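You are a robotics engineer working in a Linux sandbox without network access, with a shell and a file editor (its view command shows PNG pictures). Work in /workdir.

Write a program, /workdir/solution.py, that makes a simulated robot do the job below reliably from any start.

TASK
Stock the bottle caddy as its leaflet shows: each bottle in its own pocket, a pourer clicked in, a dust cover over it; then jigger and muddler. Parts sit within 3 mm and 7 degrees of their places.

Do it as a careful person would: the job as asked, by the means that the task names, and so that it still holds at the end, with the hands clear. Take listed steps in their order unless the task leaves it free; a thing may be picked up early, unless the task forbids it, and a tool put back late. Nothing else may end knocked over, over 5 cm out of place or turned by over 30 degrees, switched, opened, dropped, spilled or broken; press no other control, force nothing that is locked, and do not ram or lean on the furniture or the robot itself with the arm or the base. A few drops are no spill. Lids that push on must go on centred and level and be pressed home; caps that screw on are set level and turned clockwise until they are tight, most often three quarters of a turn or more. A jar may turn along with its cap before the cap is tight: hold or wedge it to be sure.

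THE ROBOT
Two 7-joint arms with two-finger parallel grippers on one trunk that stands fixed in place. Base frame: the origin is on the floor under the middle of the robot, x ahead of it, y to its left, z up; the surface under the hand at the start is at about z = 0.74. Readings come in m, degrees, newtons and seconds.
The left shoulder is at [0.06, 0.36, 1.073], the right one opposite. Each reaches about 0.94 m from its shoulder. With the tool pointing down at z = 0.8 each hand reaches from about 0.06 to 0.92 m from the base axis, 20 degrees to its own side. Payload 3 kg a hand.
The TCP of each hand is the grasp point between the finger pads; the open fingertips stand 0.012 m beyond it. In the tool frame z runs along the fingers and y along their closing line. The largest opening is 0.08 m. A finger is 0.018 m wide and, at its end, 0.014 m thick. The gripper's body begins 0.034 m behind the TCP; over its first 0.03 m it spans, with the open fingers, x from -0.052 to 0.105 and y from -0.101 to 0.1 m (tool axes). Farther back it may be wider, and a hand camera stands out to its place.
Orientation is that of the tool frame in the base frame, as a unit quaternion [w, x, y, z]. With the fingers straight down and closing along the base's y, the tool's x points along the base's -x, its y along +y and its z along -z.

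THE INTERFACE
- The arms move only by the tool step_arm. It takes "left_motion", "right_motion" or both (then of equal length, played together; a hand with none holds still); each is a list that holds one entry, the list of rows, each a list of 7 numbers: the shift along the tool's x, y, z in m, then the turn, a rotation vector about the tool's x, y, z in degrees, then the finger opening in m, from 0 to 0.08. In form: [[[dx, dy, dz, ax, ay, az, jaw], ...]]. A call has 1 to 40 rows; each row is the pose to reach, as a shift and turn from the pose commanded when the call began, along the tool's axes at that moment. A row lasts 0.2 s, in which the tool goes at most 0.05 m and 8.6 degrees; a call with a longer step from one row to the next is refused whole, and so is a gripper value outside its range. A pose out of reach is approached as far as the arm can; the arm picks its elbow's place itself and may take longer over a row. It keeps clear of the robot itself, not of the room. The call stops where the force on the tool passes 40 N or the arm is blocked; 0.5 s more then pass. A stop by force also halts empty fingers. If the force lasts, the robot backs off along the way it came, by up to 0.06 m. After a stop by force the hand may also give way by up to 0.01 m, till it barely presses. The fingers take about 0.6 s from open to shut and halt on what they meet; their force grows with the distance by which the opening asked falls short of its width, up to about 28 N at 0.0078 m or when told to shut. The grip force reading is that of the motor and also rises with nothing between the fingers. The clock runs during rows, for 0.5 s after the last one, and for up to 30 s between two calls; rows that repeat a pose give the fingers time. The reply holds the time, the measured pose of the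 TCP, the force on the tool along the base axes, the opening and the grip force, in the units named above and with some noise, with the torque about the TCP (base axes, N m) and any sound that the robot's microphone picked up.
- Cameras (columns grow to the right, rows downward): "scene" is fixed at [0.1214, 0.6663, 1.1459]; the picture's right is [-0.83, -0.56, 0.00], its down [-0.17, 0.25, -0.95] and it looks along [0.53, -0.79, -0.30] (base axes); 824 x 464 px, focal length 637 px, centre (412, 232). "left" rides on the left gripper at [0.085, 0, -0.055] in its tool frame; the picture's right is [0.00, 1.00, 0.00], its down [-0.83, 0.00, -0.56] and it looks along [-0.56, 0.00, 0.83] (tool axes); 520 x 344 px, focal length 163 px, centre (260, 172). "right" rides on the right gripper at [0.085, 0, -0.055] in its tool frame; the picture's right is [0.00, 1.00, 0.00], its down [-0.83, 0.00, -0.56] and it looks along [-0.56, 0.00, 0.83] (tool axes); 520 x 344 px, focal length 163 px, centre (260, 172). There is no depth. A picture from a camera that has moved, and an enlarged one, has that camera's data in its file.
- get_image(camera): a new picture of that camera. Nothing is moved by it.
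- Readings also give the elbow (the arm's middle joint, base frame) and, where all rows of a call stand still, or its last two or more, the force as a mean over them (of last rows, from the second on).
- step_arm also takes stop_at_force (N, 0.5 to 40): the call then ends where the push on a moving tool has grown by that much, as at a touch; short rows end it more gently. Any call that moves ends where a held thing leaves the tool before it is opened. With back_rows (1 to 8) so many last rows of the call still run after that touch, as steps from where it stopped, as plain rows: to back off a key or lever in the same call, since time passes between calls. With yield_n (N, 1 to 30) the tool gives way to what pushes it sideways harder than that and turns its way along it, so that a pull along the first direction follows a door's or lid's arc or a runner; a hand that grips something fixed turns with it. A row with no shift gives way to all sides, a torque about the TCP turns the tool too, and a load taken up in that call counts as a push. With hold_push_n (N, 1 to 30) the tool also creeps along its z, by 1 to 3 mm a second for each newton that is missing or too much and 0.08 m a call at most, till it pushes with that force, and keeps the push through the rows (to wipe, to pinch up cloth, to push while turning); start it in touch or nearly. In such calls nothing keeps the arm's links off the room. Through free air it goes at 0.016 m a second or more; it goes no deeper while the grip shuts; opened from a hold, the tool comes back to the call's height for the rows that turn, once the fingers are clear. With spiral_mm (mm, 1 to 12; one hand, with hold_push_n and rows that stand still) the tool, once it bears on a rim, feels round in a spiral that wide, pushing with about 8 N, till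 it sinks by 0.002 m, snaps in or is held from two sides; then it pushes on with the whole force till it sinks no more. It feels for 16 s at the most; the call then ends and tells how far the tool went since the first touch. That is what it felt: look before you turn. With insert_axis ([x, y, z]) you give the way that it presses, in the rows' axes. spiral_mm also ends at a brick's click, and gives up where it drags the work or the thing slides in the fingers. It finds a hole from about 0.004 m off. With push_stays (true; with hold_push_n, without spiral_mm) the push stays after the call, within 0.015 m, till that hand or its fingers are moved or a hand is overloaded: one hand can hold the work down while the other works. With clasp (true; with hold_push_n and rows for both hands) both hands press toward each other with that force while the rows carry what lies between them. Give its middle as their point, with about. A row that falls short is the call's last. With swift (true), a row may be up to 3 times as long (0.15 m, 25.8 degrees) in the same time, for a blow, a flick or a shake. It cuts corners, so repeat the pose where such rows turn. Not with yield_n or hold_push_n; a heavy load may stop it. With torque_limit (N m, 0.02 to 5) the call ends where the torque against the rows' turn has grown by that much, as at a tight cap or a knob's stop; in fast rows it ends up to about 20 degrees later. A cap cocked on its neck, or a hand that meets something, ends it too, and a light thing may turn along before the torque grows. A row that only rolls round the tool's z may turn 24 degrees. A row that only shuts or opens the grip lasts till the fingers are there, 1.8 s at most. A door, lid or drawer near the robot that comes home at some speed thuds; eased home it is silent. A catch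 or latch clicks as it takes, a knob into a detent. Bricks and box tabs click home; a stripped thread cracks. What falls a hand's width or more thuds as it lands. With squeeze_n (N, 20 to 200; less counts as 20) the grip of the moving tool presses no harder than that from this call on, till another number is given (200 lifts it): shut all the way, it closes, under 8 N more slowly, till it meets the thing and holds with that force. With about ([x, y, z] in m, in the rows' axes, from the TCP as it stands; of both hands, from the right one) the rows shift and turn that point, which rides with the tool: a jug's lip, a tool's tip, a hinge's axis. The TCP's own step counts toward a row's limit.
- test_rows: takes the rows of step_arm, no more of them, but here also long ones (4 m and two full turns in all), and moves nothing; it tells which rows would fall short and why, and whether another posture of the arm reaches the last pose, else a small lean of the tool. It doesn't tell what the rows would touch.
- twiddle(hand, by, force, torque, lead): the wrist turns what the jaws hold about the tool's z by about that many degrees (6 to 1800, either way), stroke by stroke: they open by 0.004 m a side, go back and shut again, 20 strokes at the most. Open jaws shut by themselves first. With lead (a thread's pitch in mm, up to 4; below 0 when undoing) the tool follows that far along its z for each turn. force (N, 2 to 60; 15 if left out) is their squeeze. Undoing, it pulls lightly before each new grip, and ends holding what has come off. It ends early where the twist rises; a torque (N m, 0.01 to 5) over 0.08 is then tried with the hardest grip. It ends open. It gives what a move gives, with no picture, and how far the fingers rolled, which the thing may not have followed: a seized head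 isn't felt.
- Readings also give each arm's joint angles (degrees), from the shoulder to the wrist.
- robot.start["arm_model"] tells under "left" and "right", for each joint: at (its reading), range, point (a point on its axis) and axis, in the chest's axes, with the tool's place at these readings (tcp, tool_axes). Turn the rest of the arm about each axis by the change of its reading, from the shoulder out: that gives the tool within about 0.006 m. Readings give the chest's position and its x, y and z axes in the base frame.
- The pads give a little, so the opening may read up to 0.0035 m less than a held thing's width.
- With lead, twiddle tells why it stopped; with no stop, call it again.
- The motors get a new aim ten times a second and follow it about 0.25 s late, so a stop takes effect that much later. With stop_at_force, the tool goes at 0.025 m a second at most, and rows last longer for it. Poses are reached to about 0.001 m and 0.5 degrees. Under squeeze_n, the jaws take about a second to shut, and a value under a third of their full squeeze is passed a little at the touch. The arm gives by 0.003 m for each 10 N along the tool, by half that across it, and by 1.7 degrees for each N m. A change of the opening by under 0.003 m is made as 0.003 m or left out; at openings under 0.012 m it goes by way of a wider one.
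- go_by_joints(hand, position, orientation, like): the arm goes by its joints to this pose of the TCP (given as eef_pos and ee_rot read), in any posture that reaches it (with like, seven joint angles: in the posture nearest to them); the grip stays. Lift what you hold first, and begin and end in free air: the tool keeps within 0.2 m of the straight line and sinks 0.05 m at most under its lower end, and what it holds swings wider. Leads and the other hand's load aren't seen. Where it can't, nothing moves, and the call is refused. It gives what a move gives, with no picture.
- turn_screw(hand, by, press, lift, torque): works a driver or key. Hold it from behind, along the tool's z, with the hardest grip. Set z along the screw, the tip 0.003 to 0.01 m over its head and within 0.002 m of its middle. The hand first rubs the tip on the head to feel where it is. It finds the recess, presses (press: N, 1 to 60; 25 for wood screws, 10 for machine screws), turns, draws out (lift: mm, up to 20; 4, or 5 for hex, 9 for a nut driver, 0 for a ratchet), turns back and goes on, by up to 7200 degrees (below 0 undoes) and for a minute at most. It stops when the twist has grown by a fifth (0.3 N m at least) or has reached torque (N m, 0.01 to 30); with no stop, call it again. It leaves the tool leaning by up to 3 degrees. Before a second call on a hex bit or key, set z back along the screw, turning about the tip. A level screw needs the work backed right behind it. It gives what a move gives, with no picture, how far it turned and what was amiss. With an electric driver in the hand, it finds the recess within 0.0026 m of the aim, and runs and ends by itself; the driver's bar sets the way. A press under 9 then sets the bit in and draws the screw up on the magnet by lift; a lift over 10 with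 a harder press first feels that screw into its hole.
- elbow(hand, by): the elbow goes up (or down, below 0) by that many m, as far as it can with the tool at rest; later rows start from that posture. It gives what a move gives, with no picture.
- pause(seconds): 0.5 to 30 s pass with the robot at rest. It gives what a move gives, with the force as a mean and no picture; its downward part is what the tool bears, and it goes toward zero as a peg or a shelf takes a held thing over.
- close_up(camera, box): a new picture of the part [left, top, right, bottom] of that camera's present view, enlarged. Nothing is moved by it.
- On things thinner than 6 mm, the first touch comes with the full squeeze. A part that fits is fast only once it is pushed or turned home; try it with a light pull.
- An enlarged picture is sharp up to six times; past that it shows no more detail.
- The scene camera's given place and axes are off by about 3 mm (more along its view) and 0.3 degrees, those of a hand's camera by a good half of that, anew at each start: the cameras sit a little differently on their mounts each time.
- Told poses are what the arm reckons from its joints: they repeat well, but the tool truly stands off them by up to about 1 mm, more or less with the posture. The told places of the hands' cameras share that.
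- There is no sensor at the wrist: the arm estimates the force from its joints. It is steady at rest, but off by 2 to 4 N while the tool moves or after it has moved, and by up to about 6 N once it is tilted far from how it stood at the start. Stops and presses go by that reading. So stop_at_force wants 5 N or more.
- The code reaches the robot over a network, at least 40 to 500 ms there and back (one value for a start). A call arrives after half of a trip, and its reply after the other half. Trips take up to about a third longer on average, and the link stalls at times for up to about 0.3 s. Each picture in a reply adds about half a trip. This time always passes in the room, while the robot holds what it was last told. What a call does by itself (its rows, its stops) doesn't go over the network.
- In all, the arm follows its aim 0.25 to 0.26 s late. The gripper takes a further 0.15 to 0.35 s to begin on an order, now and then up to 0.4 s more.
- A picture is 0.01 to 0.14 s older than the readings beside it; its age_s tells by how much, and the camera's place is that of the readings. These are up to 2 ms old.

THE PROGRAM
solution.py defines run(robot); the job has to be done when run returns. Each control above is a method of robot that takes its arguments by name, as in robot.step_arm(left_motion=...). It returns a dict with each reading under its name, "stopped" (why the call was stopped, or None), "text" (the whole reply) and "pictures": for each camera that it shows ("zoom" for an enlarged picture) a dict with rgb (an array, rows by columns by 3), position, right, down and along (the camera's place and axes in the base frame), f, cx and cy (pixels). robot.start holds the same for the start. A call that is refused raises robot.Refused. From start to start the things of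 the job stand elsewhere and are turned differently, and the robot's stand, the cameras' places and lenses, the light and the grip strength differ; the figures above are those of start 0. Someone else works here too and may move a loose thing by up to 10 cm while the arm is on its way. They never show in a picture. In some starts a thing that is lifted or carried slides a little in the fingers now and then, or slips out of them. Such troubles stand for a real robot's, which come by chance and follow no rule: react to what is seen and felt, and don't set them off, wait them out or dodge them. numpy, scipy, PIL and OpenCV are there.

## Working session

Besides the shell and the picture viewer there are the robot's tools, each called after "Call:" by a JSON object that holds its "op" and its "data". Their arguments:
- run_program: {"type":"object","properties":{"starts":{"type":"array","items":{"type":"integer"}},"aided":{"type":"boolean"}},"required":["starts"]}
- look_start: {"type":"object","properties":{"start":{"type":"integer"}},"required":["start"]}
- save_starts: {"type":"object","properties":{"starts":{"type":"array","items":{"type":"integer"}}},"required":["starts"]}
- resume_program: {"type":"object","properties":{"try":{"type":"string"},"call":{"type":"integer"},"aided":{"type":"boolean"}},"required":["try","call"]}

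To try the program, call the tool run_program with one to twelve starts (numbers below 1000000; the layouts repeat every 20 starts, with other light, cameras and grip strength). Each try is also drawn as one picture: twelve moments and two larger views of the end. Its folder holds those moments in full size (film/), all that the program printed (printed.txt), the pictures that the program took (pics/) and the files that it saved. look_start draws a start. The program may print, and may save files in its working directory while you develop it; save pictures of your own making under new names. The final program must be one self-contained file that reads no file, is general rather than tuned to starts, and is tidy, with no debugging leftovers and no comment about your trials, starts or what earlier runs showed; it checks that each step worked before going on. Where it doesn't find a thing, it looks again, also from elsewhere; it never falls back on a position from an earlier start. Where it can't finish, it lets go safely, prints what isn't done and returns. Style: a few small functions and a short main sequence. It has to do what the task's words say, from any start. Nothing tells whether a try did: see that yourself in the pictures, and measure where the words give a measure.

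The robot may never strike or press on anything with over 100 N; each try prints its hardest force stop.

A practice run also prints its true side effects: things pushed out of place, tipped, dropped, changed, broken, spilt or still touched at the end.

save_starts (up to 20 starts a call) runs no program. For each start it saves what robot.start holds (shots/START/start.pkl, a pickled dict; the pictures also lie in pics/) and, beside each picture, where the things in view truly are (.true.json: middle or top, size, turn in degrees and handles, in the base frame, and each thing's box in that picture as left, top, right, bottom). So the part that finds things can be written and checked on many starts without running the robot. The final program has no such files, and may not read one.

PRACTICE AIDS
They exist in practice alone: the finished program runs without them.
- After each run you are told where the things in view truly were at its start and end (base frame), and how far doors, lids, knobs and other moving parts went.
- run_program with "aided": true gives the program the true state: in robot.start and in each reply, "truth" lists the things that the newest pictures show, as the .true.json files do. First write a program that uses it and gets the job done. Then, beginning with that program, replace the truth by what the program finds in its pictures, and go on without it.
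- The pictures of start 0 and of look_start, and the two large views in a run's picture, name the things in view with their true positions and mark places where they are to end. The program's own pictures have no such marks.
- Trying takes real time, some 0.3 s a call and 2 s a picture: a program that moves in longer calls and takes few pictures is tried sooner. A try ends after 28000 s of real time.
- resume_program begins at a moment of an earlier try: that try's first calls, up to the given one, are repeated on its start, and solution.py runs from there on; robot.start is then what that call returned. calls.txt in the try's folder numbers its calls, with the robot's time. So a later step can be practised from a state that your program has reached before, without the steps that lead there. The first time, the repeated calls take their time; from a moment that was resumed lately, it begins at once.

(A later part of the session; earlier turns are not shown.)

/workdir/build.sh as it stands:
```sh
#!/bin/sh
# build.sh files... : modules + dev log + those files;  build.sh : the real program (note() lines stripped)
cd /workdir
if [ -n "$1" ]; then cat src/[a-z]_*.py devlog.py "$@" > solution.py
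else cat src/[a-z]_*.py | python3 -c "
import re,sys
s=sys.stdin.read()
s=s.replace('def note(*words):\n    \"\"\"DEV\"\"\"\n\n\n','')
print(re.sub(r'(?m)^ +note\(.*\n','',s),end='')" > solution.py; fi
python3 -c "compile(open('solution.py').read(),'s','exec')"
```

```bash
cd /workdir/src && cat g_survey.py h_plan.py
```

```text
# ---------------------------------------------------------------- the survey of the table

STOCK = {"cover": 4, "banana": 1, "curacao": 1, "cacao": 1, "jigger": 1, "muddler": 1, "pourer": 4, "rum": 1}
OVERVIEWS = {"left": shift(0.45, 0.33, 1.2) @ DOWN, "right": shift(0.45, -0.25, 1.2) @ DOWN}
STATIONS = {  # where the hands take pictures: offset from the caddy, and turn about the vertical
    "right": [(-0.14, -0.26, 0.3, 0), (0, -0.26, 0.3, 0), (-0.14, -0.05, 0.32, 0),
              (-0.05, 0, 0.23, -75), (-0.05, 0, 0.23, 75), (-0.05, -0.05, 0.23, 150)],
    "left": [(-0.14, 0.3, 0.32, 0), (0, 0.3, 0.32, 0), (-0.14, 0.1, 0.32, 0), (-0.1, 0.12, 0.23, -75), (-0.1, 0.12, 0.23, 75)],
}


class Bench:
    """The robot's arms and all that they know to be on the table."""

    def __init__(self, robot):
        self.robot, self.arms, self.things = robot, [Arm(robot, side) for side in STATIONS], []
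        self.random, self.calibrated, self.in_doubt = np.random.default_rng(0), False, True
        self.tried = []  # the tool poses of earlier grasps

    def other(self, arm):
        return self.arms[arm is self.arms[0]]

    def all(self, kind):
        return [thing for thing in self.things if thing.kind == kind]

    def one(self, kind):
        if not self.all(kind):
            raise Lost(f"the {kind} is not to be seen")
        return self.all(kind)[0]

    def loose(self):
        return [thing for thing in self.things if thing.kind in STOCK and not thing.stocked]

    def doubts(self, poses):
        """An extra cost for tool poses like those that were tried before."""
        return sum(4 * (length(poses[:, :3, 3] - pose[:3, 3]) < 0.01) * (abs(poses - pose).max((1, 2)) < 0.2) for pose in self.tried)

    def space(self, arm=None, *without):
        """The room as an arm finds it while the other one waits."""
        solids = [solid for thing in self.things if thing not in without for solid in thing.solids()]
        return Space(solids + (self.other(arm).berth_solids if arm else []))

    def move(self, thing, pose):
        """Notes a thing's new pose; what is stocked goes with the caddy."""
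        for carried in self.things:
            if thing.kind == "caddy" and carried.stocked:
                carried.pose = pose @ inv(thing.pose) @ carried.pose
        thing.pose = pose

    @property
    def corner(self):
        """Where the back wall and the right wall meet."""
        return self.one("table").pose[:2, 3] + (0.55, -0.02) if self.all("table") else (2, -1)


def find_fixture(bench, kind, views, places, turns, **options):
    """Finds a large thing anew."""
    poses = shift(places.reshape(-1, 1, 3)) @ turn(Z, turns)
    for value, pose in search(bench.one(kind).shape if bench.all(kind) else SHAPES[kind], poses, views, **options):
        note(kind, round(value, 2), pose[:2, 3].round(3))
        if value > FAIR and bench.all(kind):
            bench.move(bench.one(kind), pose)
        elif value > FAIR:
            bench.things.append(Thing(kind, pose))


def find_table(bench, views, corner, depth, width):
    """Finds the table's corner within some distances of a guess."""
    places = grid(np.arange(-depth, depth, 0.004), np.arange(-width, width, 0.004)) + (*corner[:2], 0)
    find_fixture(bench, "table", views, places, [0])
    bench.arms[0].set_berth(max(bench.corner[1] + 0.17, -0.5))


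def overview(bench):
    """Finds the caddy, the leaflets and the table's corner from high up."""
    views = []
    for arm in reversed(bench.arms):
        go(bench, arm, shift(bench.random.uniform(-0.02, 0.02, (5, 3))) @ OVERVIEWS[arm.side])
        views.append(arm.look())
    find_fixture(bench, "caddy", views, grid(np.arange(0.35, 1, 0.005), np.arange(-0.45, 0.3, 0.005)), np.arange(-15, 16, 3), keep=2000)
    x, y = bench.one("caddy").pose[:2, 3]
    for kind, offset in (("leaflet", 0), ("other leaflet", 0.7)):
        find_fixture(bench, kind, views, grid(x + np.arange(0.04, 0.22, 0.005), y + offset + np.arange(-0.2, 0.2, 0.005)), np.arange(-8, 9, 2))
    if not bench.calibrated:
        find_table(bench, views, (x - 0.23, y - 0.425), 0.13, 0.175)


def tour(bench, arm):
    """Enlarged pictures of the table from several sides; those of the empty caddy tell how the camera sits."""
    caddy, views, of_caddy = bench.one("caddy"), [], []
    origin = shift(caddy.pose[:3, 3])
    tiles = [apply(origin, np.array(rectangle(270, 330, 20, x, y)) / 1000) for x in (-155, 100) for y in (-290, 0, 290)]
    for *offset, yaw in STATIONS[arm.side][:3 if bench.calibrated else None]:
        station = origin @ shift(offset + bench.random.uniform(-0.01, 0.01, 3)) @ turn(Z, yaw) @ DOWN
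        if go(bench, arm, shift(np.outer(np.arange(0, 0.4, 0.05), arm.berth[:3, 3] - station[:3, 3])) @ station):
            views += [arm.look(tile) for tile in tiles if arm.sees(tile.mean(0), arm.pose) and length(tile.mean(0) - arm.pose[:3, 3]) < 0.44]
            if abs(offset[1]) < 0.2:
                of_caddy.append(arm.look(caddy.cloud()))
    if of_caddy:
        bench.move(caddy, fit(caddy.shape, caddy.pose, of_caddy, resting(caddy.shape, caddy.pose), 0.006, not bench.calibrated))
    return views


def lying(kind, step=15):
    """Poses of a thing lying with its middle over the origin."""
    cloud = SHAPES[kind].cloud()
    radius, middle = length(cloud[:, :2]).max(), cloud[:, 2].max() / 2
    return turn(Z, np.arange(0, 360, step)) @ shift(-middle, 0, radius) @ turn(Y, 90)


def end_over_end(kind):
    return shift(SHAPES[kind].cloud()[:, 2].max() * Z) @ turn(X, 180)


def attitudes(kind, fallen):
    """The poses in which a thing rests over the origin, at first or after a fall. A cover looks alike both ways up."""
    if kind == "pourer":
        return (lying(kind)[:, None] @ DIPS[:2]).reshape(-1, 4, 4)
    return np.array([np.eye(4)] + [*lying(kind)] * fallen + [end_over_end(kind)] * (fallen and kind == "jigger"))


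def near(points, middle, reach):
    return length((points - middle)[..., :2]) < reach


def floor_places(bench, step=0.004):
    """Where on the table, the block and the caddy's plate another thing could be."""
    (front, right), y = bench.one("table").pose[:2, 3], bench.one("caddy").pose[1, 3]
    places = grid(front + np.arange(0.003, 0.53, step), np.arange(right + 0.008, y + 0.48, step)).reshape(-1, 3)
    places[:, 2] = bench.space().heights(places)[:, 0]
    return places[places[:, 2] < TABLE + 0.017]


def missing(bench, kind):
    clicked = [thing for thing in bench.all("spout") if thing.stocked and kind == "pourer"]
    return STOCK[kind] - len(bench.all(kind) + clicked)


def candidates(bench, kind, views, middle, reach, fallen, refuted=(), count=1):
    """The things of a kind, not yet known, that may be within some reach of a place, with their scores."""
    stands = [apply(block.pose, [np.divide(MUDDLER_STAND, 1000)]) for block in bench.all("block") if kind == "muddler"]
    places = np.concatenate([floor_places(bench), *stands])
    places = places[near(places, middle, reach)]
    for thing in [*bench.loose(), *refuted]:
        places = places[~near(places, thing.middle(), 0.022)]
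    matches = search(SHAPES[kind], shift(places[:, None]) @ attitudes(kind, fallen), views, count) if len(places) else []
    note(kind, [(round(v, 2), p[:3, 3].round(3)) for v, p in matches])
    return {Thing(kind, pose): value for value, pose in matches if value > HINT}


def inspect(bench, thing):
    """Looks at a doubtful thing from above all that may stand near it. It is found there or close by, or else forgotten."""
    try:
        views = two_views(bench, [surroundings(thing.cloud(), 0.025)], TABLE + 0.22)
    except Trouble:
        views = []
    bench.things.remove(thing)
    rivals = [thing, *candidates(bench, thing.kind, views, thing.middle(), 0.035, True)] if views else []
    values = [locate(rival, views) * (1.1 if rival is thing else 1) for rival in rivals]
    if any(values):
        bench.things.append(rivals[np.argmax(values)])
    return any(values)


def take_stock(bench, views, middle, reach):
    """Finds the missing things within some reach of a place, at first only as they should stand."""
    refuted = []
    for fallen in (False, False, True, True):
        doubtful = []
        for kind in STOCK:
            if missing(bench, kind):
                found = candidates(bench, kind, views, middle, reach, fallen, refuted, missing(bench, kind))
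                bench.things += found
                doubtful += [thing for thing, value in found.items() if value < SURE or fallen]
        refuted += [thing for thing in doubtful if not inspect(bench, thing)]


def survey(bench):
    """Looks at the whole table: for the things that are known again, then for those that are missing."""
    overview(bench)
    views = [view for arm in bench.arms for view in tour(bench, arm)]
    if not bench.calibrated:
        find_table(bench, views, bench.one("table").pose[:, 3], 0.02, 0.06)
    others = copy.copy(bench)
    others.things = [thing for thing in bench.things if thing not in bench.loose() + bench.all("block")]
    places = floor_places(others)
    find_fixture(bench, "block", views, places[places[:, 2] < TABLE + 0.001], np.arange(-24, 25, 4), keep=1500)
    for thing in bench.loose():
        shape = SHAPES[thing.kind]
        pose = fit(shape, thing.pose, views, resting(shape, thing.pose))
        note("again", thing, score(shape, pose, views))
        if score(shape, pose, views) > SURE:
            thing.pose = pose
        else:
            inspect(bench, thing)
    take_stock(bench, views, np.zeros(3), np.inf)
    bench.calibrated, bench.in_doubt = True, False


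def two_views(bench, clouds, height):
    """Pictures of some clouds of points from two sides, with the tool at some height, by the arm that gets there best."""
    points = np.concatenate(clouds)
    top = np.r_[points.mean(0)[:2], points[:, 2].max()]
    stands = shift(np.r_[top[:2], height] + [(0, 0, 0), (-0.04, 0, 0.04), (-0.12, 0, 0.06)])
    poses = (stands[:, None, None] @ SPINS[:, None] @ turn(Y, [0, -30]) @ DOWN).reshape(-1, 4, 4)
    alike, far, pairs = 4 * (poses[:, :3, 1] @ poses[:, :3, 1].T) ** 2, 40 * length(poses[:, :3, 3] - stands[0, :3, 3]), []
    for arm in bench.arms:
        space, sights = bench.space(arm), np.linspace(top, (poses @ arm.lens.told)[:, :3, 3], 30, axis=1)[:, 1:]
        costs, joints = rate(arm, space, poses, arm.width, rise=0.03, margin=-1)
        costs += far + 4 * (space.intrusions(sights)[:, 1] > 0) + [0 if arm.sees(points.mean(0), pose) else 9 for pose in poses]
        firsts = costs + abs(joints - arm.joints).max(1) / 100
        costs = firsts[:, None] + costs + alike + abs(joints[:, None] - joints).max(2) / 100
        pair = list(np.unravel_index(np.argmin(costs), costs.shape))
        pairs.append((costs.min(), arm, poses[pair], joints[pair]))
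    cost, arm, poses, joints = min(pairs, key=lambda pair: pair[0])
    if not np.isfinite(cost):
        raise Trouble("no way to have a close look")
    views = []
    for pose, posture in zip(poses, joints):
        travel(bench, arm, pose, posture)
        views += [arm.look(cloud) for cloud in clouds]
    return views


def look_around(bench, middle):
    """Enlarged pictures of a piece of the table."""
    quarters = [np.array(rectangle(150, 150, 30, x, y)) / 1000 for x in (-65, 65) for y in (-65, 65)]
    return two_views(bench, np.add(quarters, (*middle[:2], TABLE)), TABLE + 0.27)


def seek(bench, thing):
    """Looks for a thing round the place that it has left."""
    views, count = look_around(bench, thing.middle()), len(bench.things)
    bench.things.remove(thing)
    take_stock(bench, views, thing.middle(), 0.14)
    if len(bench.things) < count:
        raise Lost(f"the {thing.kind} is gone")


def comb(bench, kinds):
    """Goes over the table piece by piece for as long as a thing of these kinds is missing."""
    pieces = grid(bench.one("table").pose[0, 3] + np.array([0.09, 0.26, 0.42]), bench.corner[1] + np.arange(0.12, 0.9, 0.18))
    for middle in pieces.reshape(-1, 3):
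        if any(missing(bench, kind) for kind in kinds) and near(floor_places(bench), middle, 0.1).mean() > 0.01:
            with contextlib.suppress(Trouble):
                take_stock(bench, look_around(bench, middle), middle, 0.14)

# ---------------------------------------------------------------- choosing an arm and a grip

class Grip:
    """Ways to hold a thing at one place: tool poses in its frame for several tilts from its axis (mm, degrees)."""

    def __init__(self, height, width, tilts, cost=0, play=14, lift=0, side=0, skew=0):
        tilts = np.unique([*tilts, *np.negative(tilts)])
        self.width, self.jaw, self.costs = width / 1000, (width + play) / 1000, cost + abs(tilts) / 40
        places = np.outer(np.sign(tilts), (lift, 0, 0)) + (0, side, height)
        self.poses = shift(places / 1000) @ turn(X, skew) @ turn(Y, tilts) @ DOWN
        self.leeway = 0.004 if lift < 9 else 0.006  # how far short of its pose the hand may stop

    def varied(self, random):
        """The grip with the hand turned a little in several ways."""
        varied, turns = copy.copy(self), turn(random.uniform(-9, 9, (16, len(self.poses), 3)), 1)
        varied.poses, varied.costs = (self.poses @ turns).reshape(-1, 4, 4), np.tile(self.costs, len(turns))
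        return varied


UPRIGHT, LEVEL, ACROSS = (0, 15, 30, 45), (60, 75, 90), (45, 60, 75, 90, 105, 120, 135)
GRIPS = {
    **dict.fromkeys(BOTTLES, [Grip(143, 25, UPRIGHT, play=22)]),
    "cover": [Grip(45, 32, UPRIGHT + LEVEL, 0.5), Grip(36, 32, UPRIGHT), Grip(45, 32, UPRIGHT + LEVEL, 1.5, play=8)],
    "jigger": [Grip(66, 42, UPRIGHT[:3])],
    "muddler": [Grip(118, 22, UPRIGHT)],
    "pourer": [Grip(28, 25, (45, 60, 75), lift=4), Grip(28, 25, (45, 60, 75), 1, play=7, lift=4)],
}
ROUGH_GRIPS = {  # these serve only to bring a thing that is far, hemmed in or lying to a better place
    **dict.fromkeys(BOTTLES, [Grip(142, 25, (45, 60), 2, play=22, lift=5), Grip(80, 48, LEVEL, 3)]),
    "cover": [Grip(48, 32, (45, 60), 3, lift=5), Grip(36, 32, LEVEL, 3), Grip(14, 32, (120, 135), 3)],
    "jigger": [Grip(66, 42, (45, 60), 3), Grip(30, 24, LEVEL, 3, play=26, lift=4), Grip(8, 36, (120, 135), 3)],
    "muddler": [Grip(122, 22, (60,), 2), Grip(75, 18, LEVEL, 3, lift=4)],
    "pourer": [  # by its collar, cork or spout, square or askew, and raised so that the hand can lean
        Grip(height, width, tilts, cost + extra, 8, lift, side * sign, skew * sign)
        for height, width, tilts, cost, side, skew in [
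            (28, 25, ACROSS, 0, 0, 0), (11, 19, ACROSS[2:], 1, 0, 0), (48, 9, ACROSS[2:5], 7, 0, 0), (27, 29, ACROSS, 2, -1.5, 30),
            (14, 30, ACROSS, 4, 4, 30), (46, 32, ACROSS[:6], 8, -3.5, 30), (16, 39, ACROSS, 2, 5.5, 62)]
        for sign in ((-1, 1) if skew else (1,)) for lift, extra in ((4, 0), (6, 1.5), (9.5, 6))],
}
DETOUR = 6  # the cost of handling a thing once more

# One arm takes a thing with a grasp and brings it to a goal, once the blockers are out of the way.
Plan = collections.namedtuple("Plan", "cost arm thing grip grasp joints blockers goal")


def cheapest(plans):
    return min(filter(None, plans), key=lambda way: way.cost, default=None)


def best_spins(arm, space, frame, grasps, jaw, hurdles=(), extras=0):
    """For each grasp of a thing at a pose the best turn about its axis: cost, grasp, joint angles, hurdles met."""
    turned = (SPINS @ grasps[:, None]).reshape(-1, 4, 4)
    costs, joints = rate(arm, space, frame @ turned, jaw)
    usable, met = np.isfinite(costs), np.zeros((len(turned), len(hurdles)), bool)
    points = np.concatenate([apply(frame @ turned[usable], hand(jaw)), arm.links(joints[usable])], 1)
    for k, hurdle in enumerate(hurdles):
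        close = hurdle.intrusions(points)
        met[usable, k] = close[:, 1] > 0
        costs[usable] += np.where(close[:, 1], DETOUR + np.minimum(close[:, 0], 3), np.minimum(crowding(close), DETOUR / 2))
    costs = costs.reshape(len(grasps), -1) + extras
    best = costs.argmin(1) + len(SPINS) * np.arange(len(grasps))
    return costs.min(1), turned[best], joints[best], met[best]


def best_placings(arm, space, goal, grasps, jaw):
    """The same for putting a thing down. A lying one should keep its underside, or it will roll away."""
    return best_spins(arm, space, goal, grasps, jaw, extras=0 if goal[2, 2] > 0.7 else abs(SPIN_ANGLES) / 20)


def picks(bench, thing, pose, grips):
    """The ways to take a thing that rests at a pose, the best first."""
    near = [other for other in bench.loose() if other is not thing
            and length(other.pose[:3, 3] - pose[:3, 3]) < 0.22 + other.cloud()[:, 2].max() - TABLE]
    hurdles, ways = [Space(other.solids()) for other in near], []
    for arm in bench.arms:
        space = bench.space(arm, thing, *near)
        for grip in grips:
            costs, grasps, joints, met = best_spins(arm, space, pose, grip.poses, grip.jaw, hurdles)
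            costs += grip.costs + bench.doubts(pose @ grasps)
            ways += [Plan(costs[k], arm, thing, grip, grasps[k], joints[k], list(itertools.compress(near, met[k])), None)
                     for k in np.flatnonzero(np.isfinite(costs))]
    return sorted(ways, key=lambda way: way.cost)


def any_picks(bench, thing):
    """All ways to take a thing; in a tight spot also with the hand a little askew."""
    grips = GRIPS[thing.kind] + ROUGH_GRIPS[thing.kind]
    return picks(bench, thing, thing.pose, grips) or picks(bench, thing, thing.pose, [grip.varied(bench.random) for grip in grips])


def plan(bench, ways, goal):
    """The best of these ways to take a thing that also brings it to a goal, if there is one."""
    best, spaces = None, {arm: bench.space(arm, ways[0].thing) for arm in {way.arm for way in ways}}
    for way in itertools.takewhile(lambda way: not best or way.cost < best.cost, ways):
        cost = way.cost + best_placings(way.arm, spaces[way.arm], goal, way.grasp[None], way.grip.jaw)[0][0]
        if np.isfinite(cost):
            best = cheapest([best, way._replace(cost=cost, goal=goal)])
    return best


def free_places(bench, thing):
    """Bare places on the table, the roomiest first, away from the pourers that are still to be taken."""
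    caddy, (front, right) = bench.one("caddy").pose[:3, 3], bench.one("table").pose[:2, 3]
    places = grid(np.arange(front + 0.06, caddy[0] + 0.05, 0.02), right + np.arange(0.12, 0.71, 0.02)).reshape(-1, 3)
    space, others = bench.space(None, thing), [other for other in bench.loose() if other.kind == "pourer" and other is not thing]
    room = cv2.distanceTransform(np.uint8(space.levels[..., 0] <= TABLE), cv2.DIST_L2, 5)[tuple(space.cells(places).T[::-1])] * space.CELL
    value = np.minimum(np.minimum(room, places[:, 0] - front), 0.12) - 0.03 * length(places - thing.pose[:3, 3])
    for other in others:
        value -= np.maximum(0, 0.16 - length(places - other.pose[:3, 3]))
    value[(room < 0.045) | (length(places - thing.pose[:3, 3]) < 0.05)] = -np.inf
    while np.isfinite(value.max()):
        best = places[np.argmax(value)]
        yield best
        value[length(places - best) < 0.07] = -np.inf


def detour(bench, thing, goal):
    """A way to put a thing down elsewhere, so that it can go on to the goal from there (None: just out of the way)."""
    ways, to_lie = any_picks(bench, thing), thing.kind == "pourer" or thing.pose[2, 2] < -0.7
    for place in itertools.islice(free_places(bench, thing), 8 if ways else 0):
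        stops = [(0, stop) for stop in shift(place) @ (lying(thing.kind, 45) if to_lie else np.eye(4)[None])]
        if goal is not None:
            onward = [(plan(bench, picks(bench, thing, stop, GRIPS[thing.kind][:1]), goal), stop) for _, stop in stops]
            stops = sorted([(way.cost, stop) for way, stop in onward if way and not way.blockers], key=lambda pair: pair[0])
        options = [way._replace(cost=way.cost + cost + DETOUR / 2) for cost, stop in stops for way in [plan(bench, ways, stop)] if way]
        if options:
            return cheapest(options)


def first_move(bench, things, goal, depth=3):
    """What to do first so that one of these things gets to the goal (None: just out of the way)."""
    way = None if goal is None else cheapest(plan(bench, picks(bench, thing, thing.pose, GRIPS[thing.kind]), goal) for thing in things)
    if way is None or way.blockers:
        way = cheapest([way, *(detour(bench, thing, goal) for thing in things)])
    if way is None and goal is not None:
        return first_move(bench, things, None, depth)
    if way and way.blockers and depth:
        return first_move(bench, way.blockers, None, depth - 1)
    if way is None or any(blocker.kind != "pourer" for blocker in way.blockers):  # pourers that bar each other may be nudged
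        raise Lost(f"no way to take the {things[0].kind}")
    return way


def hemmed_in(bench):
    """The small things that will be much harder to take once the bottles stand in the caddy."""
    pockets, later = apply(bench.one("caddy").pose, np.divide([*POCKETS.values()], 1000)), copy.copy(bench)
    later.things = bench.things + [Thing(kind, shift(pocket + height * Z), stocked=True)
                                   for pocket in pockets for kind, height in (("rum", 0), ("cover", 0.16))]
    things = [thing for thing in bench.loose() if thing.kind not in BOTTLES and length(pockets - thing.pose[:3, 3]).min() < 0.15]
    costs = [[min((way.cost for way in any_picks(state, thing)), default=np.inf) for state in (bench, later)] for thing in things]
    return [thing for thing, (now, then) in zip(things, costs) if then > now + DETOUR / 2]


def next_move(bench, kind, goal):
    if kind not in [thing.kind for thing in bench.loose()]:
        comb(bench, [kind])
    things = [thing for thing in bench.loose() if thing.kind == kind]
    if not things:
        raise Lost(f"no {kind} is to be seen")
    hemmed = hemmed_in(bench) if not any(thing.stocked for thing in bench.things) else []
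    return first_move(bench, hemmed, None) if hemmed else first_move(bench, things, goal)
```

```bash
cd /workdir/src && cat i_handle.py j_pourer.py z_main.py; cat ../devlog.py ../devrun.py ../sum.py ../ed.py
```

```text
# ---------------------------------------------------------------- taking a thing and putting it down

HOVER, STEP = 0.045, 0.06
ENTRIES = {**dict.fromkeys(BOTTLES, 0.032), "pourer": 0.011, "cover": 0.052, "jigger": 0.008, "muddler": 0.034}
SLIPS = [  # how a load may move in the fingers (mm across and along its axis, degrees), and how readily that is believed
    ([0], [0], [0], 1), ([0], range(-36, 3), [0], 0.9), (range(-8, 9), range(-24, 3), [0], 0.82),
    (range(-8, 9, 2), range(-24, 3, 2), range(-30, 31, 3), 0.7),
]


def spot(arm, thing, step):
    """Looks at a thing before and after a step up or down, corrects its pose and tells whether it is still there."""
    points = surroundings(thing.cloud(), 0.015)
    first = arm.look(points)
    arm.lower(above(arm.aim, step))
    last = arm.look(points)
    return locate(thing, [first, last]) and likeness(thing.shape, thing.pose, [last]) > ALIKE * 0.75


def see_load(arm):
    """Measures how the load sits between the fingers, where it may have slid or swivelled."""
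    shape, cloud = arm.load.shape, apply(arm.pose @ arm.hold, arm.load.shape.cloud())
    views, axis, fits = [arm.look(surroundings(np.r_[cloud, cloud - 0.025 * Z]))], arm.hold[:3, 2], []
    sight = inv(arm.hold) @ turn(Y, -90 + angle(arm.lens.told[:3, 3], X))  # its z lies along the line of sight, where pictures tell least
    for across, along, swivels, trust in SLIPS:
        slides = grid(across, along, 0).reshape(-1, 1, 3) @ [np.cross(Y, axis), axis, Y] / 1000
        poses = likeliest(shape, arm.pose @ shift(slides) @ turn(Y, swivels) @ arm.hold, views)
        value, pose = best_fit(shape, poses, views, freedom(sight, (1.5, 0.7, 0.4), (0, np.ptp(swivels) / 30, 0)))
        fits.append((value * trust, pose))
    value, pose = max(fits, key=lambda match: match[0])
    note("load", arm, value, pose)
    if value < ALIKE * 0.75:
        raise Trouble(f"the {arm.load.kind} is not to be seen in the fingers")
    arm.hold = inv(arm.pose) @ pose
    if angle(pose[:3, 2], Z) > 12:
        raise Trouble(f"the {arm.load.kind} hangs askew")


def see_caddy(bench, arm):
    """Corrects the pose of the caddy and its stock as this arm sees it."""
    caddy = bench.one("caddy")
    view = arm.look(np.concatenate([thing.cloud() for thing in bench.things if thing.stocked or thing is caddy]))
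    value, pose = best_fit(caddy.shape, [caddy.pose], [view], freedom(np.eye(4), (1.5, 1.5, 0), (0, 0, 0.5)))
    note("recaddy", caddy, value, pose)
    if value < ALIKE * 0.75:
        raise Lost("the caddy is not where it was")
    bench.move(caddy, pose)


def close_on(arm, pose, grip, gently):
    """Lowers the open fingers from above a pose, shuts them and tells whether they hold; if not, they leave again."""
    arm.move(above(pose, arm.aim[2, 3] - pose[2, 3]), speed=0.05)
    if arm.lower(pose) < grip.leeway:
        arm.move(jaw=0, rest=2, squeeze_n=20 if gently else 200)
        note("closed", arm.width, grip.width)
        if EMPTY < arm.width < grip.width + 0.005:
            return True
    let_go(arm, grip)
    return False


def let_go(arm, grip):
    """Stops pressing, opens the fingers and lifts them clear."""
    arm.move(arm.pose, jaw=grip.jaw, rest=2)
    arm.load = None
    arm.move(above(arm.aim, HOVER), speed=0.05)


def take(bench, way):
    """Takes a thing as planned, and tells whether it was there."""
    arm, thing = way.arm, way.thing
    bench.tried.append(thing.pose @ way.grasp)
    arm.move(jaw=way.grip.jaw)
    travel(bench, arm, above(thing.pose @ way.grasp, HOVER + STEP), way.joints)
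    if not spot(arm, thing, -STEP):
        return False
    if not close_on(arm, thing.pose @ way.grasp, way.grip, thing.kind in ("cover", "jigger")):
        raise Lost(f"the fingers did not get hold of the {thing.kind}")
    arm.load, arm.hold, arm.way = thing, inv(way.grasp), way
    if not arm.move(above(arm.aim, HOVER), speed=0.05, rest=2) or arm.width < EMPTY:
        raise Lost(f"the {thing.kind} did not come along")
    return True


def carry(bench, arm, goal, height):
    """Brings the load to some height above a goal, and gives the tool's pose at the goal."""
    grasps = np.array([inv(arm.hold), arm.way.grasp])
    costs, grasps, joints, _ = best_placings(arm, bench.space(arm, arm.load), goal, grasps, arm.way.grip.jaw)
    if not np.isfinite(costs).any():
        raise Trouble(f"no way to put down the {arm.load.kind}")
    first = np.argmax(np.isfinite(costs))
    travel(bench, arm, above(goal @ grasps[first], height), joints[first])
    return goal @ grasps[first]


def put_in(bench, arm, place):
    """Lowers the load into its seat, whose pose a function tells, and lets go; tells whether it went in."""
    entry = ENTRIES[arm.load.kind]
    carry(bench, arm, place(), entry + 0.04)
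    for _ in range(3):
        see_load(arm)
        see_caddy(bench, arm)
        pose = nearest_spin(place(), arm.pose @ arm.hold) @ inv(arm.hold)
        arm.move(above(pose, max(arm.aim[2, 3] - pose[2, 3], entry + 0.008)), speed=0.05)
        if arm.lower(above(pose, -0.001)) < 0.0055:
            bench.things.remove(arm.load)
            let_go(arm, arm.way.grip)
            return True
        arm.move(above(arm.aim, entry + 0.015), speed=0.05)
    return False


def set_down(bench, arm, goal):
    """Lowers the load to the table till it touches, lets go, and sees where it comes to rest."""
    thing = arm.load
    arm.lower(above(carry(bench, arm, goal, HOVER), -0.001))
    thing.pose, thing.shape = goal, SHAPES[thing.kind]
    let_go(arm, arm.way.grip)
    arm.wait(0.5 if thing.stands() else 4)
    if not spot(arm, thing, STEP):
        seek(bench, thing)


def take_as_reversed(bench, arm):
    """Puts the load back, now knowing that its ends are the other way round."""
    flip = end_over_end(arm.load.kind)
    arm.hold, arm.load.pose, arm.way = arm.hold @ flip, arm.load.pose @ flip, arm.way._replace(grasp=flip @ arm.way.grasp)
    set_down(bench, arm, arm.load.pose)


def empty_hands(bench):
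    """Puts whatever is still held back where it was taken from."""
    for arm in bench.arms:
        arm.wait(1)
        if arm.load and arm.width > EMPTY:
            set_down(bench, arm, arm.load.pose)
        arm.load = None


# ---------------------------------------------------------------- turning a pourer and clicking it in

SEATED = 0.138  # how high a pourer's foot is in its bottle
PINCHES = [  # grips on the spout, and how they may be turned against its bend
    (Grip(51, 8, (0, 15, 30), play=22), turn(Z, [0, 180])),
    (Grip(50, 8, (45, 60), 3, play=22, lift=5), SPINS),
]


def see_spout(bench, spout, bottle):
    """Measures a pourer that stands in a bottle; gives the turn that its spout lacks, or None if there is none."""
    seat = shift(bottle.pose[:3, 3] + SEATED * Z)
    views = two_views(bench, [surroundings(spout.cloud())], spout.cloud()[:, 2].max() + 0.04)
    value, pose = best_fit(spout.shape, seat @ SPINS, views, freedom(np.eye(4), (1, 1, 2), (0, 0, 15)))
    if value > ALIKE:
        singles = [fit(spout.shape.top(0.034), pose, [view], freedom(np.eye(4), [0.5] * 3, (0, 0, 15)), 0.0007) for view in views]
        spout.pose, bottle.pose = nearest_spin(pose, np.mean(singles, 0)), shift(*pose[:2, 3], bottle.pose[2, 3])
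        note("spout", spout, value, spout.pose)
        bend = (inv(bench.one("caddy").pose) @ spout.pose)[:2, 0]
        return np.degrees(np.arctan2(-bend[0], -bend[1]))


def plan_pinch(bench, spout, wanted):
    """The pinch with which most of a wanted turn can be made: cost, arm, grip, tool pose, joint angles, turn."""
    frame, options = spout.pose, []
    for arm, (grip, spins) in itertools.product(bench.arms, PINCHES):
        space, grasps = bench.space(arm, spout), (spins[:, None] @ grip.poses).reshape(-1, 4, 4)
        costs, joints = rate(arm, space, frame @ grasps, grip.jaw, rise=0.06)
        costs, postures, free = costs + np.tile(grip.costs, len(spins)), joints, np.isfinite(costs)
        for made in np.linspace(0, np.clip(wanted, -170, 170), 2 + int(abs(wanted) / 12))[1:]:
            postures, reached = arm.solve(frame @ turn(Z, made) @ grasps, postures)
            free &= reached & (space.intrusions(np.concatenate([
                arm.links(postures), apply(frame @ turn(Z, made) @ grasps, hand(grip.jaw))], 1))[:, 0] == 0)
            totals = costs + arm.strain(postures) + abs(wanted - made) / 12
            options += [(totals[k], arm, grip, frame @ grasps[k], joints[k], made) for k in np.flatnonzero(free)]
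    if not options:
        raise Trouble("no way to take hold of the spout")
    return min(options, key=lambda option: option[0])


def work_spout(bench, spout, wanted, press):
    """Pinches the spout and turns it by up to the wanted angle, or presses it home. Tells whether it clicked."""
    _, arm, grip, pose, joints, made = plan_pinch(bench, spout, wanted)
    note("pinch", arm.side, angle(pose[:3, 2], -Z), wanted, made)
    arm.move(jaw=grip.jaw)
    travel(bench, arm, above(pose, HOVER), joints)
    if not close_on(arm, pose, grip, True):
        return False
    axis = shift(spout.pose[:3, 3])
    arm.move(axis @ turn(Z, made) @ inv(axis) @ pose)
    clicked = False
    if press:
        arm.move(above(arm.aim, -0.027), speed=0.01, stop_at_force=32)
        clicked = "snap" in arm.reply["text"]
        note("press", arm, pose)
    let_go(arm, grip)
    return clicked


def click_in(bench, bottle):
    """Turns the spout of the pourer in a bottle to the caddy's right end and presses it home; tells whether there was one."""
    spout, clicked = Thing("spout", shift(bottle.pose[:3, 3] + SEATED * Z)), False
    bench.things = [thing for thing in bench.things if length(thing.pose[:3, 3] - spout.pose[:3, 3]) > 0.01] + [spout]
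    for _ in range(9):
        wanted = see_spout(bench, spout, bottle)
        if wanted is None:
            bench.things.remove(spout)
            return False
        if clicked and abs(wanted) < 3.2:
            spout.stocked = True
            return True
        clicked |= work_spout(bench, spout, wanted, not clicked and abs(wanted) < 4)
    raise Trouble("the pourer does not click in")


# ---------------------------------------------------------------- the job

def place_of(bench, kind, seat):
    """The pose at which a thing is let go in its seat."""
    if kind == seat:
        return bench.one("caddy").pose @ shift(np.divide(SEATS[seat], 1000))
    return above(shift(bench.one(seat).pose[:3, 3]), 0.149 if kind == "pourer" else 0.16)


def bring(bench, kind, seat):
    """Brings a thing of a kind to its seat, first moving whatever is in the way, and gives the arm that did it."""
    for _ in range(12):
        goal = place_of(bench, kind, seat)
        way = next_move(bench, kind, goal)
        note("plan", way, way.goal is goal)
        if not take(bench, way):
            seek(bench, way.thing)
        elif way.goal is not goal:
            set_down(bench, way.arm, way.goal)
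        elif put_in(bench, way.arm, lambda: place_of(bench, kind, seat)):
            return way.arm
        elif kind in ("cover", "jigger"):  # after a fall these may be the wrong way up
            take_as_reversed(bench, way.arm)
        else:
            raise Trouble(f"the {kind} does not go into its place")
    raise Trouble(f"the way to the {kind} does not come free")


def sits(thing, views):
    """Whether the pictures show a thing within a few mm of its pose, which they then correct."""
    value, pose = best_fit(thing.shape, [thing.pose], views, freedom(np.eye(4), (2, 2, 1), (0.5, 0.5, 0)))
    note("spot", thing, value, pose)
    if value < ALIKE or length(thing.cloud() - apply(pose, thing.shape.cloud())).max() > 0.004:
        return False
    thing.pose = shift(*pose[:2, 3], thing.pose[2, 3])
    return True


def confirm(bench, arm, kind, seat):
    """Checks by eye that a thing is in its seat (a pourer once it is clicked in), and counts it as stocked."""
    if kind == "pourer":
        return click_in(bench, bench.one(seat))
    thing, caddy = Thing(kind, place_of(bench, kind, seat), stocked=True), bench.one("caddy")
    points = surroundings(thing.cloud())
    bench.things.append(thing)
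    try:
        seen = arm and sits(thing, [arm.look(points)]) or sits(thing, two_views(bench, [points], points[:, 2].max() + 0.06))
    finally:
        bench.things.remove(thing)
    if seen:
        bench.things.append(thing)
        caddy.shape = caddy.shape.holding(thing.shape, (inv(caddy.pose) @ thing.pose)[:3, 3])
    return seen


def stock(bench, kind, seat):
    """One step of the job. A thing that is missing from the table may be in its seat already."""
    if missing(bench, kind) and confirm(bench, None, kind, seat):
        return
    if not confirm(bench, bring(bench, kind, seat), kind, seat):
        raise Lost(f"the {kind} is not in its place")


def list_steps(bench):
    """The steps in the leaflet's order, as what goes where; of the bottles the nearest goes first."""
    comb(bench, STOCK)
    return [*((kind, kind) for kind in sorted(BOTTLES, key=lambda kind: bench.one(kind).pose[0, 3])),
            *itertools.product(("pourer", "cover"), BOTTLES), ("jigger", "jigger"), ("muddler", "muddler")]


def withdraw(bench):
    empty_hands(bench)
    for arm in bench.arms:
        park(bench, arm)


def persist(bench, action, *details):
    """Carries out an action; after any trouble it frees the hands, looks at everything anew and tries again."""
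    for tries_left in reversed(range(10)):
        try:
            if bench.in_doubt:
                empty_hands(bench)
                survey(bench)
            return action(bench, *details)
        except (Trouble, bench.robot.Refused) as trouble:
            note("trouble", trouble)
            bench.in_doubt = True
            if not tries_left:
                raise


def run(robot):
    bench, steps = Bench(robot), [("stock", "caddy")]
    try:
        steps = persist(bench, list_steps)
        while steps:
            persist(bench, stock, *steps[0])
            steps.pop(0)
    except (Trouble, robot.Refused) as trouble:
        print(f"Stopped: {trouble}. Not done:", ", ".join(kind if kind == seat else f"{kind} for the {seat}" for kind, seat in steps))
    for _ in range(3):
        with contextlib.suppress(Trouble, robot.Refused):
            return withdraw(bench)
np.set_printoptions(precision=4,suppress=True,linewidth=200)
def log(*a):
    with open('log.txt','a') as f: print(*a,file=f)
def extra(r): return [l for l in r['text'].split('\n') if not l.startswith(('left_','right_','chest','clock')) and 'joints allow' not in l]
def perr(A,B): return '%.1fmm %.2fdeg'%(1000*length(A[:3,3]-B[:3,3]),np.degrees(Rotation.from_matrix(A[:3,:3].T@B[:3,:3]).magnitude()))
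import pickle,time
SHOTS=[]; TAG=['']
_look=Arm.look
def _logged_look(self,*a,**k):
    v=_look(self,*a,**k)
    ok,png=cv2.imencode('.png',v.rgb)
    with open('views.pkl','ab') as f: pickle.dump(dict(side=self.side,tag=TAG[0],eef=self.pose,told=v.told,f=v.f,centre=v.centre,png=png,width=self.width,mount=self.camera.mount,clock=self.reply['clock'],truth=SPY.truth,n=SPY.n,load=self.load and (self.load.kind,self.hold,self.load.shape.edges,self.load.shape.limbs)),f)
    return v
Arm.look=_logged_look
import traceback,resource
def peak(): return resource.getrusage(resource.RUSAGE_SELF).ru_maxrss//1024
NAMES={'white rum bottle':'rum','cacao liqueur bottle':'cacao','banana liqueur bottle':'banana','blue curacao bottle':'curacao','dust cover':'cover','brass jigger':'jigger','beech muddler':'muddler','bottle caddy':'caddy','pourer':'pourer','pourer drying block':'block'}
class Spy:
    def __init__(s,robot): s.r=robot; s.start=robot.start; s.Refused=robot.Refused; s.truth=[]; s.n=0; s.known={}; s.like=0; s.clock=0
    def __getattr__(s,name):
        f=getattr(s.r,name)
        def call(**k):
            s.n+=1
            try: r=f(**k)
            except s.Refused as e: log('  REFUSED',s.n,name,e,s.like); raise
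            s.truth=r.get('truth') or s.truth; s.clock=r.get('clock',s.clock)
            heard=[l for l in r.get('text','').split('\n') if 'heard' in l]
            if (r.get('stopped') and 'stop_at_force' not in k) or heard: log('  !',s.n,name,str(r.get('stopped') or '')[:150 if 'stop_at_force' not in k else 0],*heard)
            s.last=r
            if r.get('truth'): s.watch(r['truth'])
            return r
        return call
    def watch(s,truth):
        # log things that show up where none of that name was before (and are not near a hand)
        for t in truth:
            if t['name']=='cream charger': continue
            c=np.array(t['centre']); old=s.known.setdefault(t['name'],[])
            d=min([length(c-o) for o in old],default=9)
            if d>.0015:
                held=any(a.load and NAMES.get(t['name'])==a.load.kind and length(np.array(s.last.get(a.side+'_eef_pos',a.pose[:3,3]))-c)<.1 for a in BENCH[0].arms)
                if held and c[2]<.765: old.append(c)
                if not held:
                    if len(old)>=(4 if t['name'] in('pourer','dust cover') else 1) and not(c[2]>.79 and t.get('tilt',0)<3 and length((c-BENCH[0].one('caddy').pose[:3,3])[:2])<.13): log('  MOVED',s.n,t['name'],c,'by %.0f'%(d*1000),'tilt',t.get('tilt',0))
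                    old.append(c)
BENCH=[None]; _init=Bench.__init__
def _binit(b,r): BENCH[0]=b; _init(b,r)
Bench.__init__=_binit
def vs(kind,pose):
    kind={'spout':'pourer'}.get(kind,kind)
    c=apply(pose,[(0,0,{'caddy':.025,'pourer':.037}.get(kind,SHAPES[kind].cloud()[:,2].max()/2))])[0]
    tr=[t for t in SPY.truth if NAMES.get(t['name'])==kind]
    if not tr: return '@%.3f,%.3f,%.3f tilt%.1f'%(*c,angle(pose[:3,2],Z))
    t=min(tr,key=lambda t:length(c-t['centre']))
    return 'e[%.1f %.1f %.1f] tilt%.1f/%s'%(*(c-t['centre'])*1000,angle(pose[:3,2],Z),t.get('tilt',0))+(' yaw%.0f/%.0f'%(np.degrees(np.arctan2(pose[1,0],pose[0,0])),t['yaw']) if kind=='pourer' else '')
def note(what,*a):
    if what=='swing': SPY.like=(a[0].joints.round(0),a[1].round(0)); return
    TAG[0]=what
    if what=='plan':
        w=a[0]; T=w.thing.pose@w.grasp
        log('#%d t%.0f %s'%(SPY.n,SPY.clock,'STOCK' if a[1] else 'SHIFT>%.2f,%.2f'%tuple(w.goal[:2,3])),w.thing.kind,w.thing.pose[:2,3].round(3),w.arm.side,'cost%.1f w%.0f%s tilt%.0f'%(w.cost,w.grip.width*1000,['','+','++'][ROUGH_GRIPS['pourer'].index(w.grip)%3] if w.grip in ROUGH_GRIPS['pourer'] else '',angle(T[:3,2],-Z)))
    elif what in('spot','recaddy','spout'): log('   ',what,'%.2f'%a[1],vs(a[0].kind,a[2]) if a[2] is not None else '')
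    elif what=='load':
        d=inv(a[0].pose)@a[2]@inv(a[0].hold); d[:3,3]=(inv(a[0].pose)@a[2]-a[0].hold)[:3]@np.r_[inv(a[0].hold)[:3,3],1]
        log('    load %.2f'%a[1],vs(a[0].load.kind,a[2]),'slid',(d[:3,3]*1000).round(1),Rotation.from_matrix(d[:3,:3]).as_rotvec(degrees=True).round(1))
    elif what in('lower','press'):
        if what=='press' or a[0].reply['stopped'] or abs(a[0].pose[2,3]-a[1][2,3])>.002: log('   ',what,'%.1f'%(1000*(a[0].pose[2,3]-a[1][2,3])),'F',a[0].force.round(0),'stop' if a[0].reply['stopped'] else '')
    elif what=='closed': log('    closed %.1f/%.0f'%(a[0]*1000,a[1]*1000))
    elif what=='again':
        if a[1]<SURE: log('    again %.2f'%a[1],a[0].kind,vs(a[0].kind,a[0].pose))
    elif what=='trouble': log('trouble',SPY.n,repr(a[0])[:200])
    elif what in SHAPES:
        log('  see',what,*([float(v) for v,_ in a[0]] if isinstance(a[0],list) else a),'MB',peak())
    else: log('   ',what,*[round(float(x),1) if isinstance(x,float) else x for x in a])
_run=run
def run(robot):
    global SPY
    SPY=Spy(robot); t0=time.time()
    try: _run(SPY)
    except Exception: log('EXC',*[l.strip()[:150] for l in traceback.format_exc().split('\n') if l.strip() and '^^' not in l and '~~' not in l][-7:])
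    log('END calls',SPY.n,'clock',SPY.clock,'real %.0f'%(time.time()-t0),'MB',peak())
_inspect=inspect
def inspect(bench,thing):
    log('  inspect',SPY.n,thing.kind,thing.middle().round(3)); r=_inspect(bench,thing)
    if not r: log('  refuted',thing.kind)
    return r
"""sum.py N : compact digest of the logs of run N (default: last)"""
import sys,glob,re
ds=sorted(glob.glob('/workdir/runs/*_start*')); n=sys.argv[1] if len(sys.argv)>1 else ds[-1].split('/')[-1][:3]
for d in glob.glob(f'/workdir/runs/{int(n):03d}_start*'):
    out=d.split('start')[-1]+':'
    for l in open(d+'/log.txt'):
        w=l.split()
        if not w: continue
        if l[0]=='#': out+=(' '+w[3][:2] if w[2]=='STOCK' else ' (%s%s)'%(w[3][:3],w[-2]))+w[-4][0].upper()+w[-1][4:]
        elif w[0]=='inspect': out+=' ?'+w[2][:2]
        elif w[0]=='pinch': out+=',%s%.0f'%(w[1][0],float(w[2]))
        elif w[0]=='!' and 'snap' in l: out+='*'
        elif w[0] in('spot','load','recaddy','spout'):
            e=re.search(r'e\[(.*?)\]',l); e=max(abs(float(x)) for x in e.group(1).split()) if e else 0
            t=re.search(r'tilt([\d.]+)/(\d+)',l); t=abs(min(float(t.group(1)),180-float(t.group(1)))-min(float(t.group(2)),180-float(t.group(2)))) if t else 0
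            sl=re.search(r'slid \[(.*?)\] \[(.*?)\]',l); sl=max(abs(float(x)) for x in (sl.group(1)+' '+sl.group(2)).split()) if sl else 0
            if float(w[1])<.11 or e>1.9 or t>3.5 or sl>3.5: out+='\n     '+' '.join(w)
        elif w[0]=='lower' and float(w[1])>2.5 or w[0] in('EXC','END','trouble','MOVED','REFUSED','!','DONE','refuted'): out+='\n     '+' '.join(w)[:220 if w[0]!='EXC' else 600]
    print(out)
def edit(p,*pairs):
    p='/workdir/src/'+p if '/' not in p else p; s=open(p).read()
    for a,b in pairs:
        if isinstance(a,tuple): i=s.index(a[0]); a=s[i:s.index(a[1],i) if a[1] else None]
        assert s.count(a)==1,(p,a[:60],s.count(a))
        s=s.replace(a,b)
    open(p,'w').write(s)
```

```bash
cd /workdir && ./build.sh devrun.py && echo ok && cp -r src v/src_ctx8a
```

```text
ok
```

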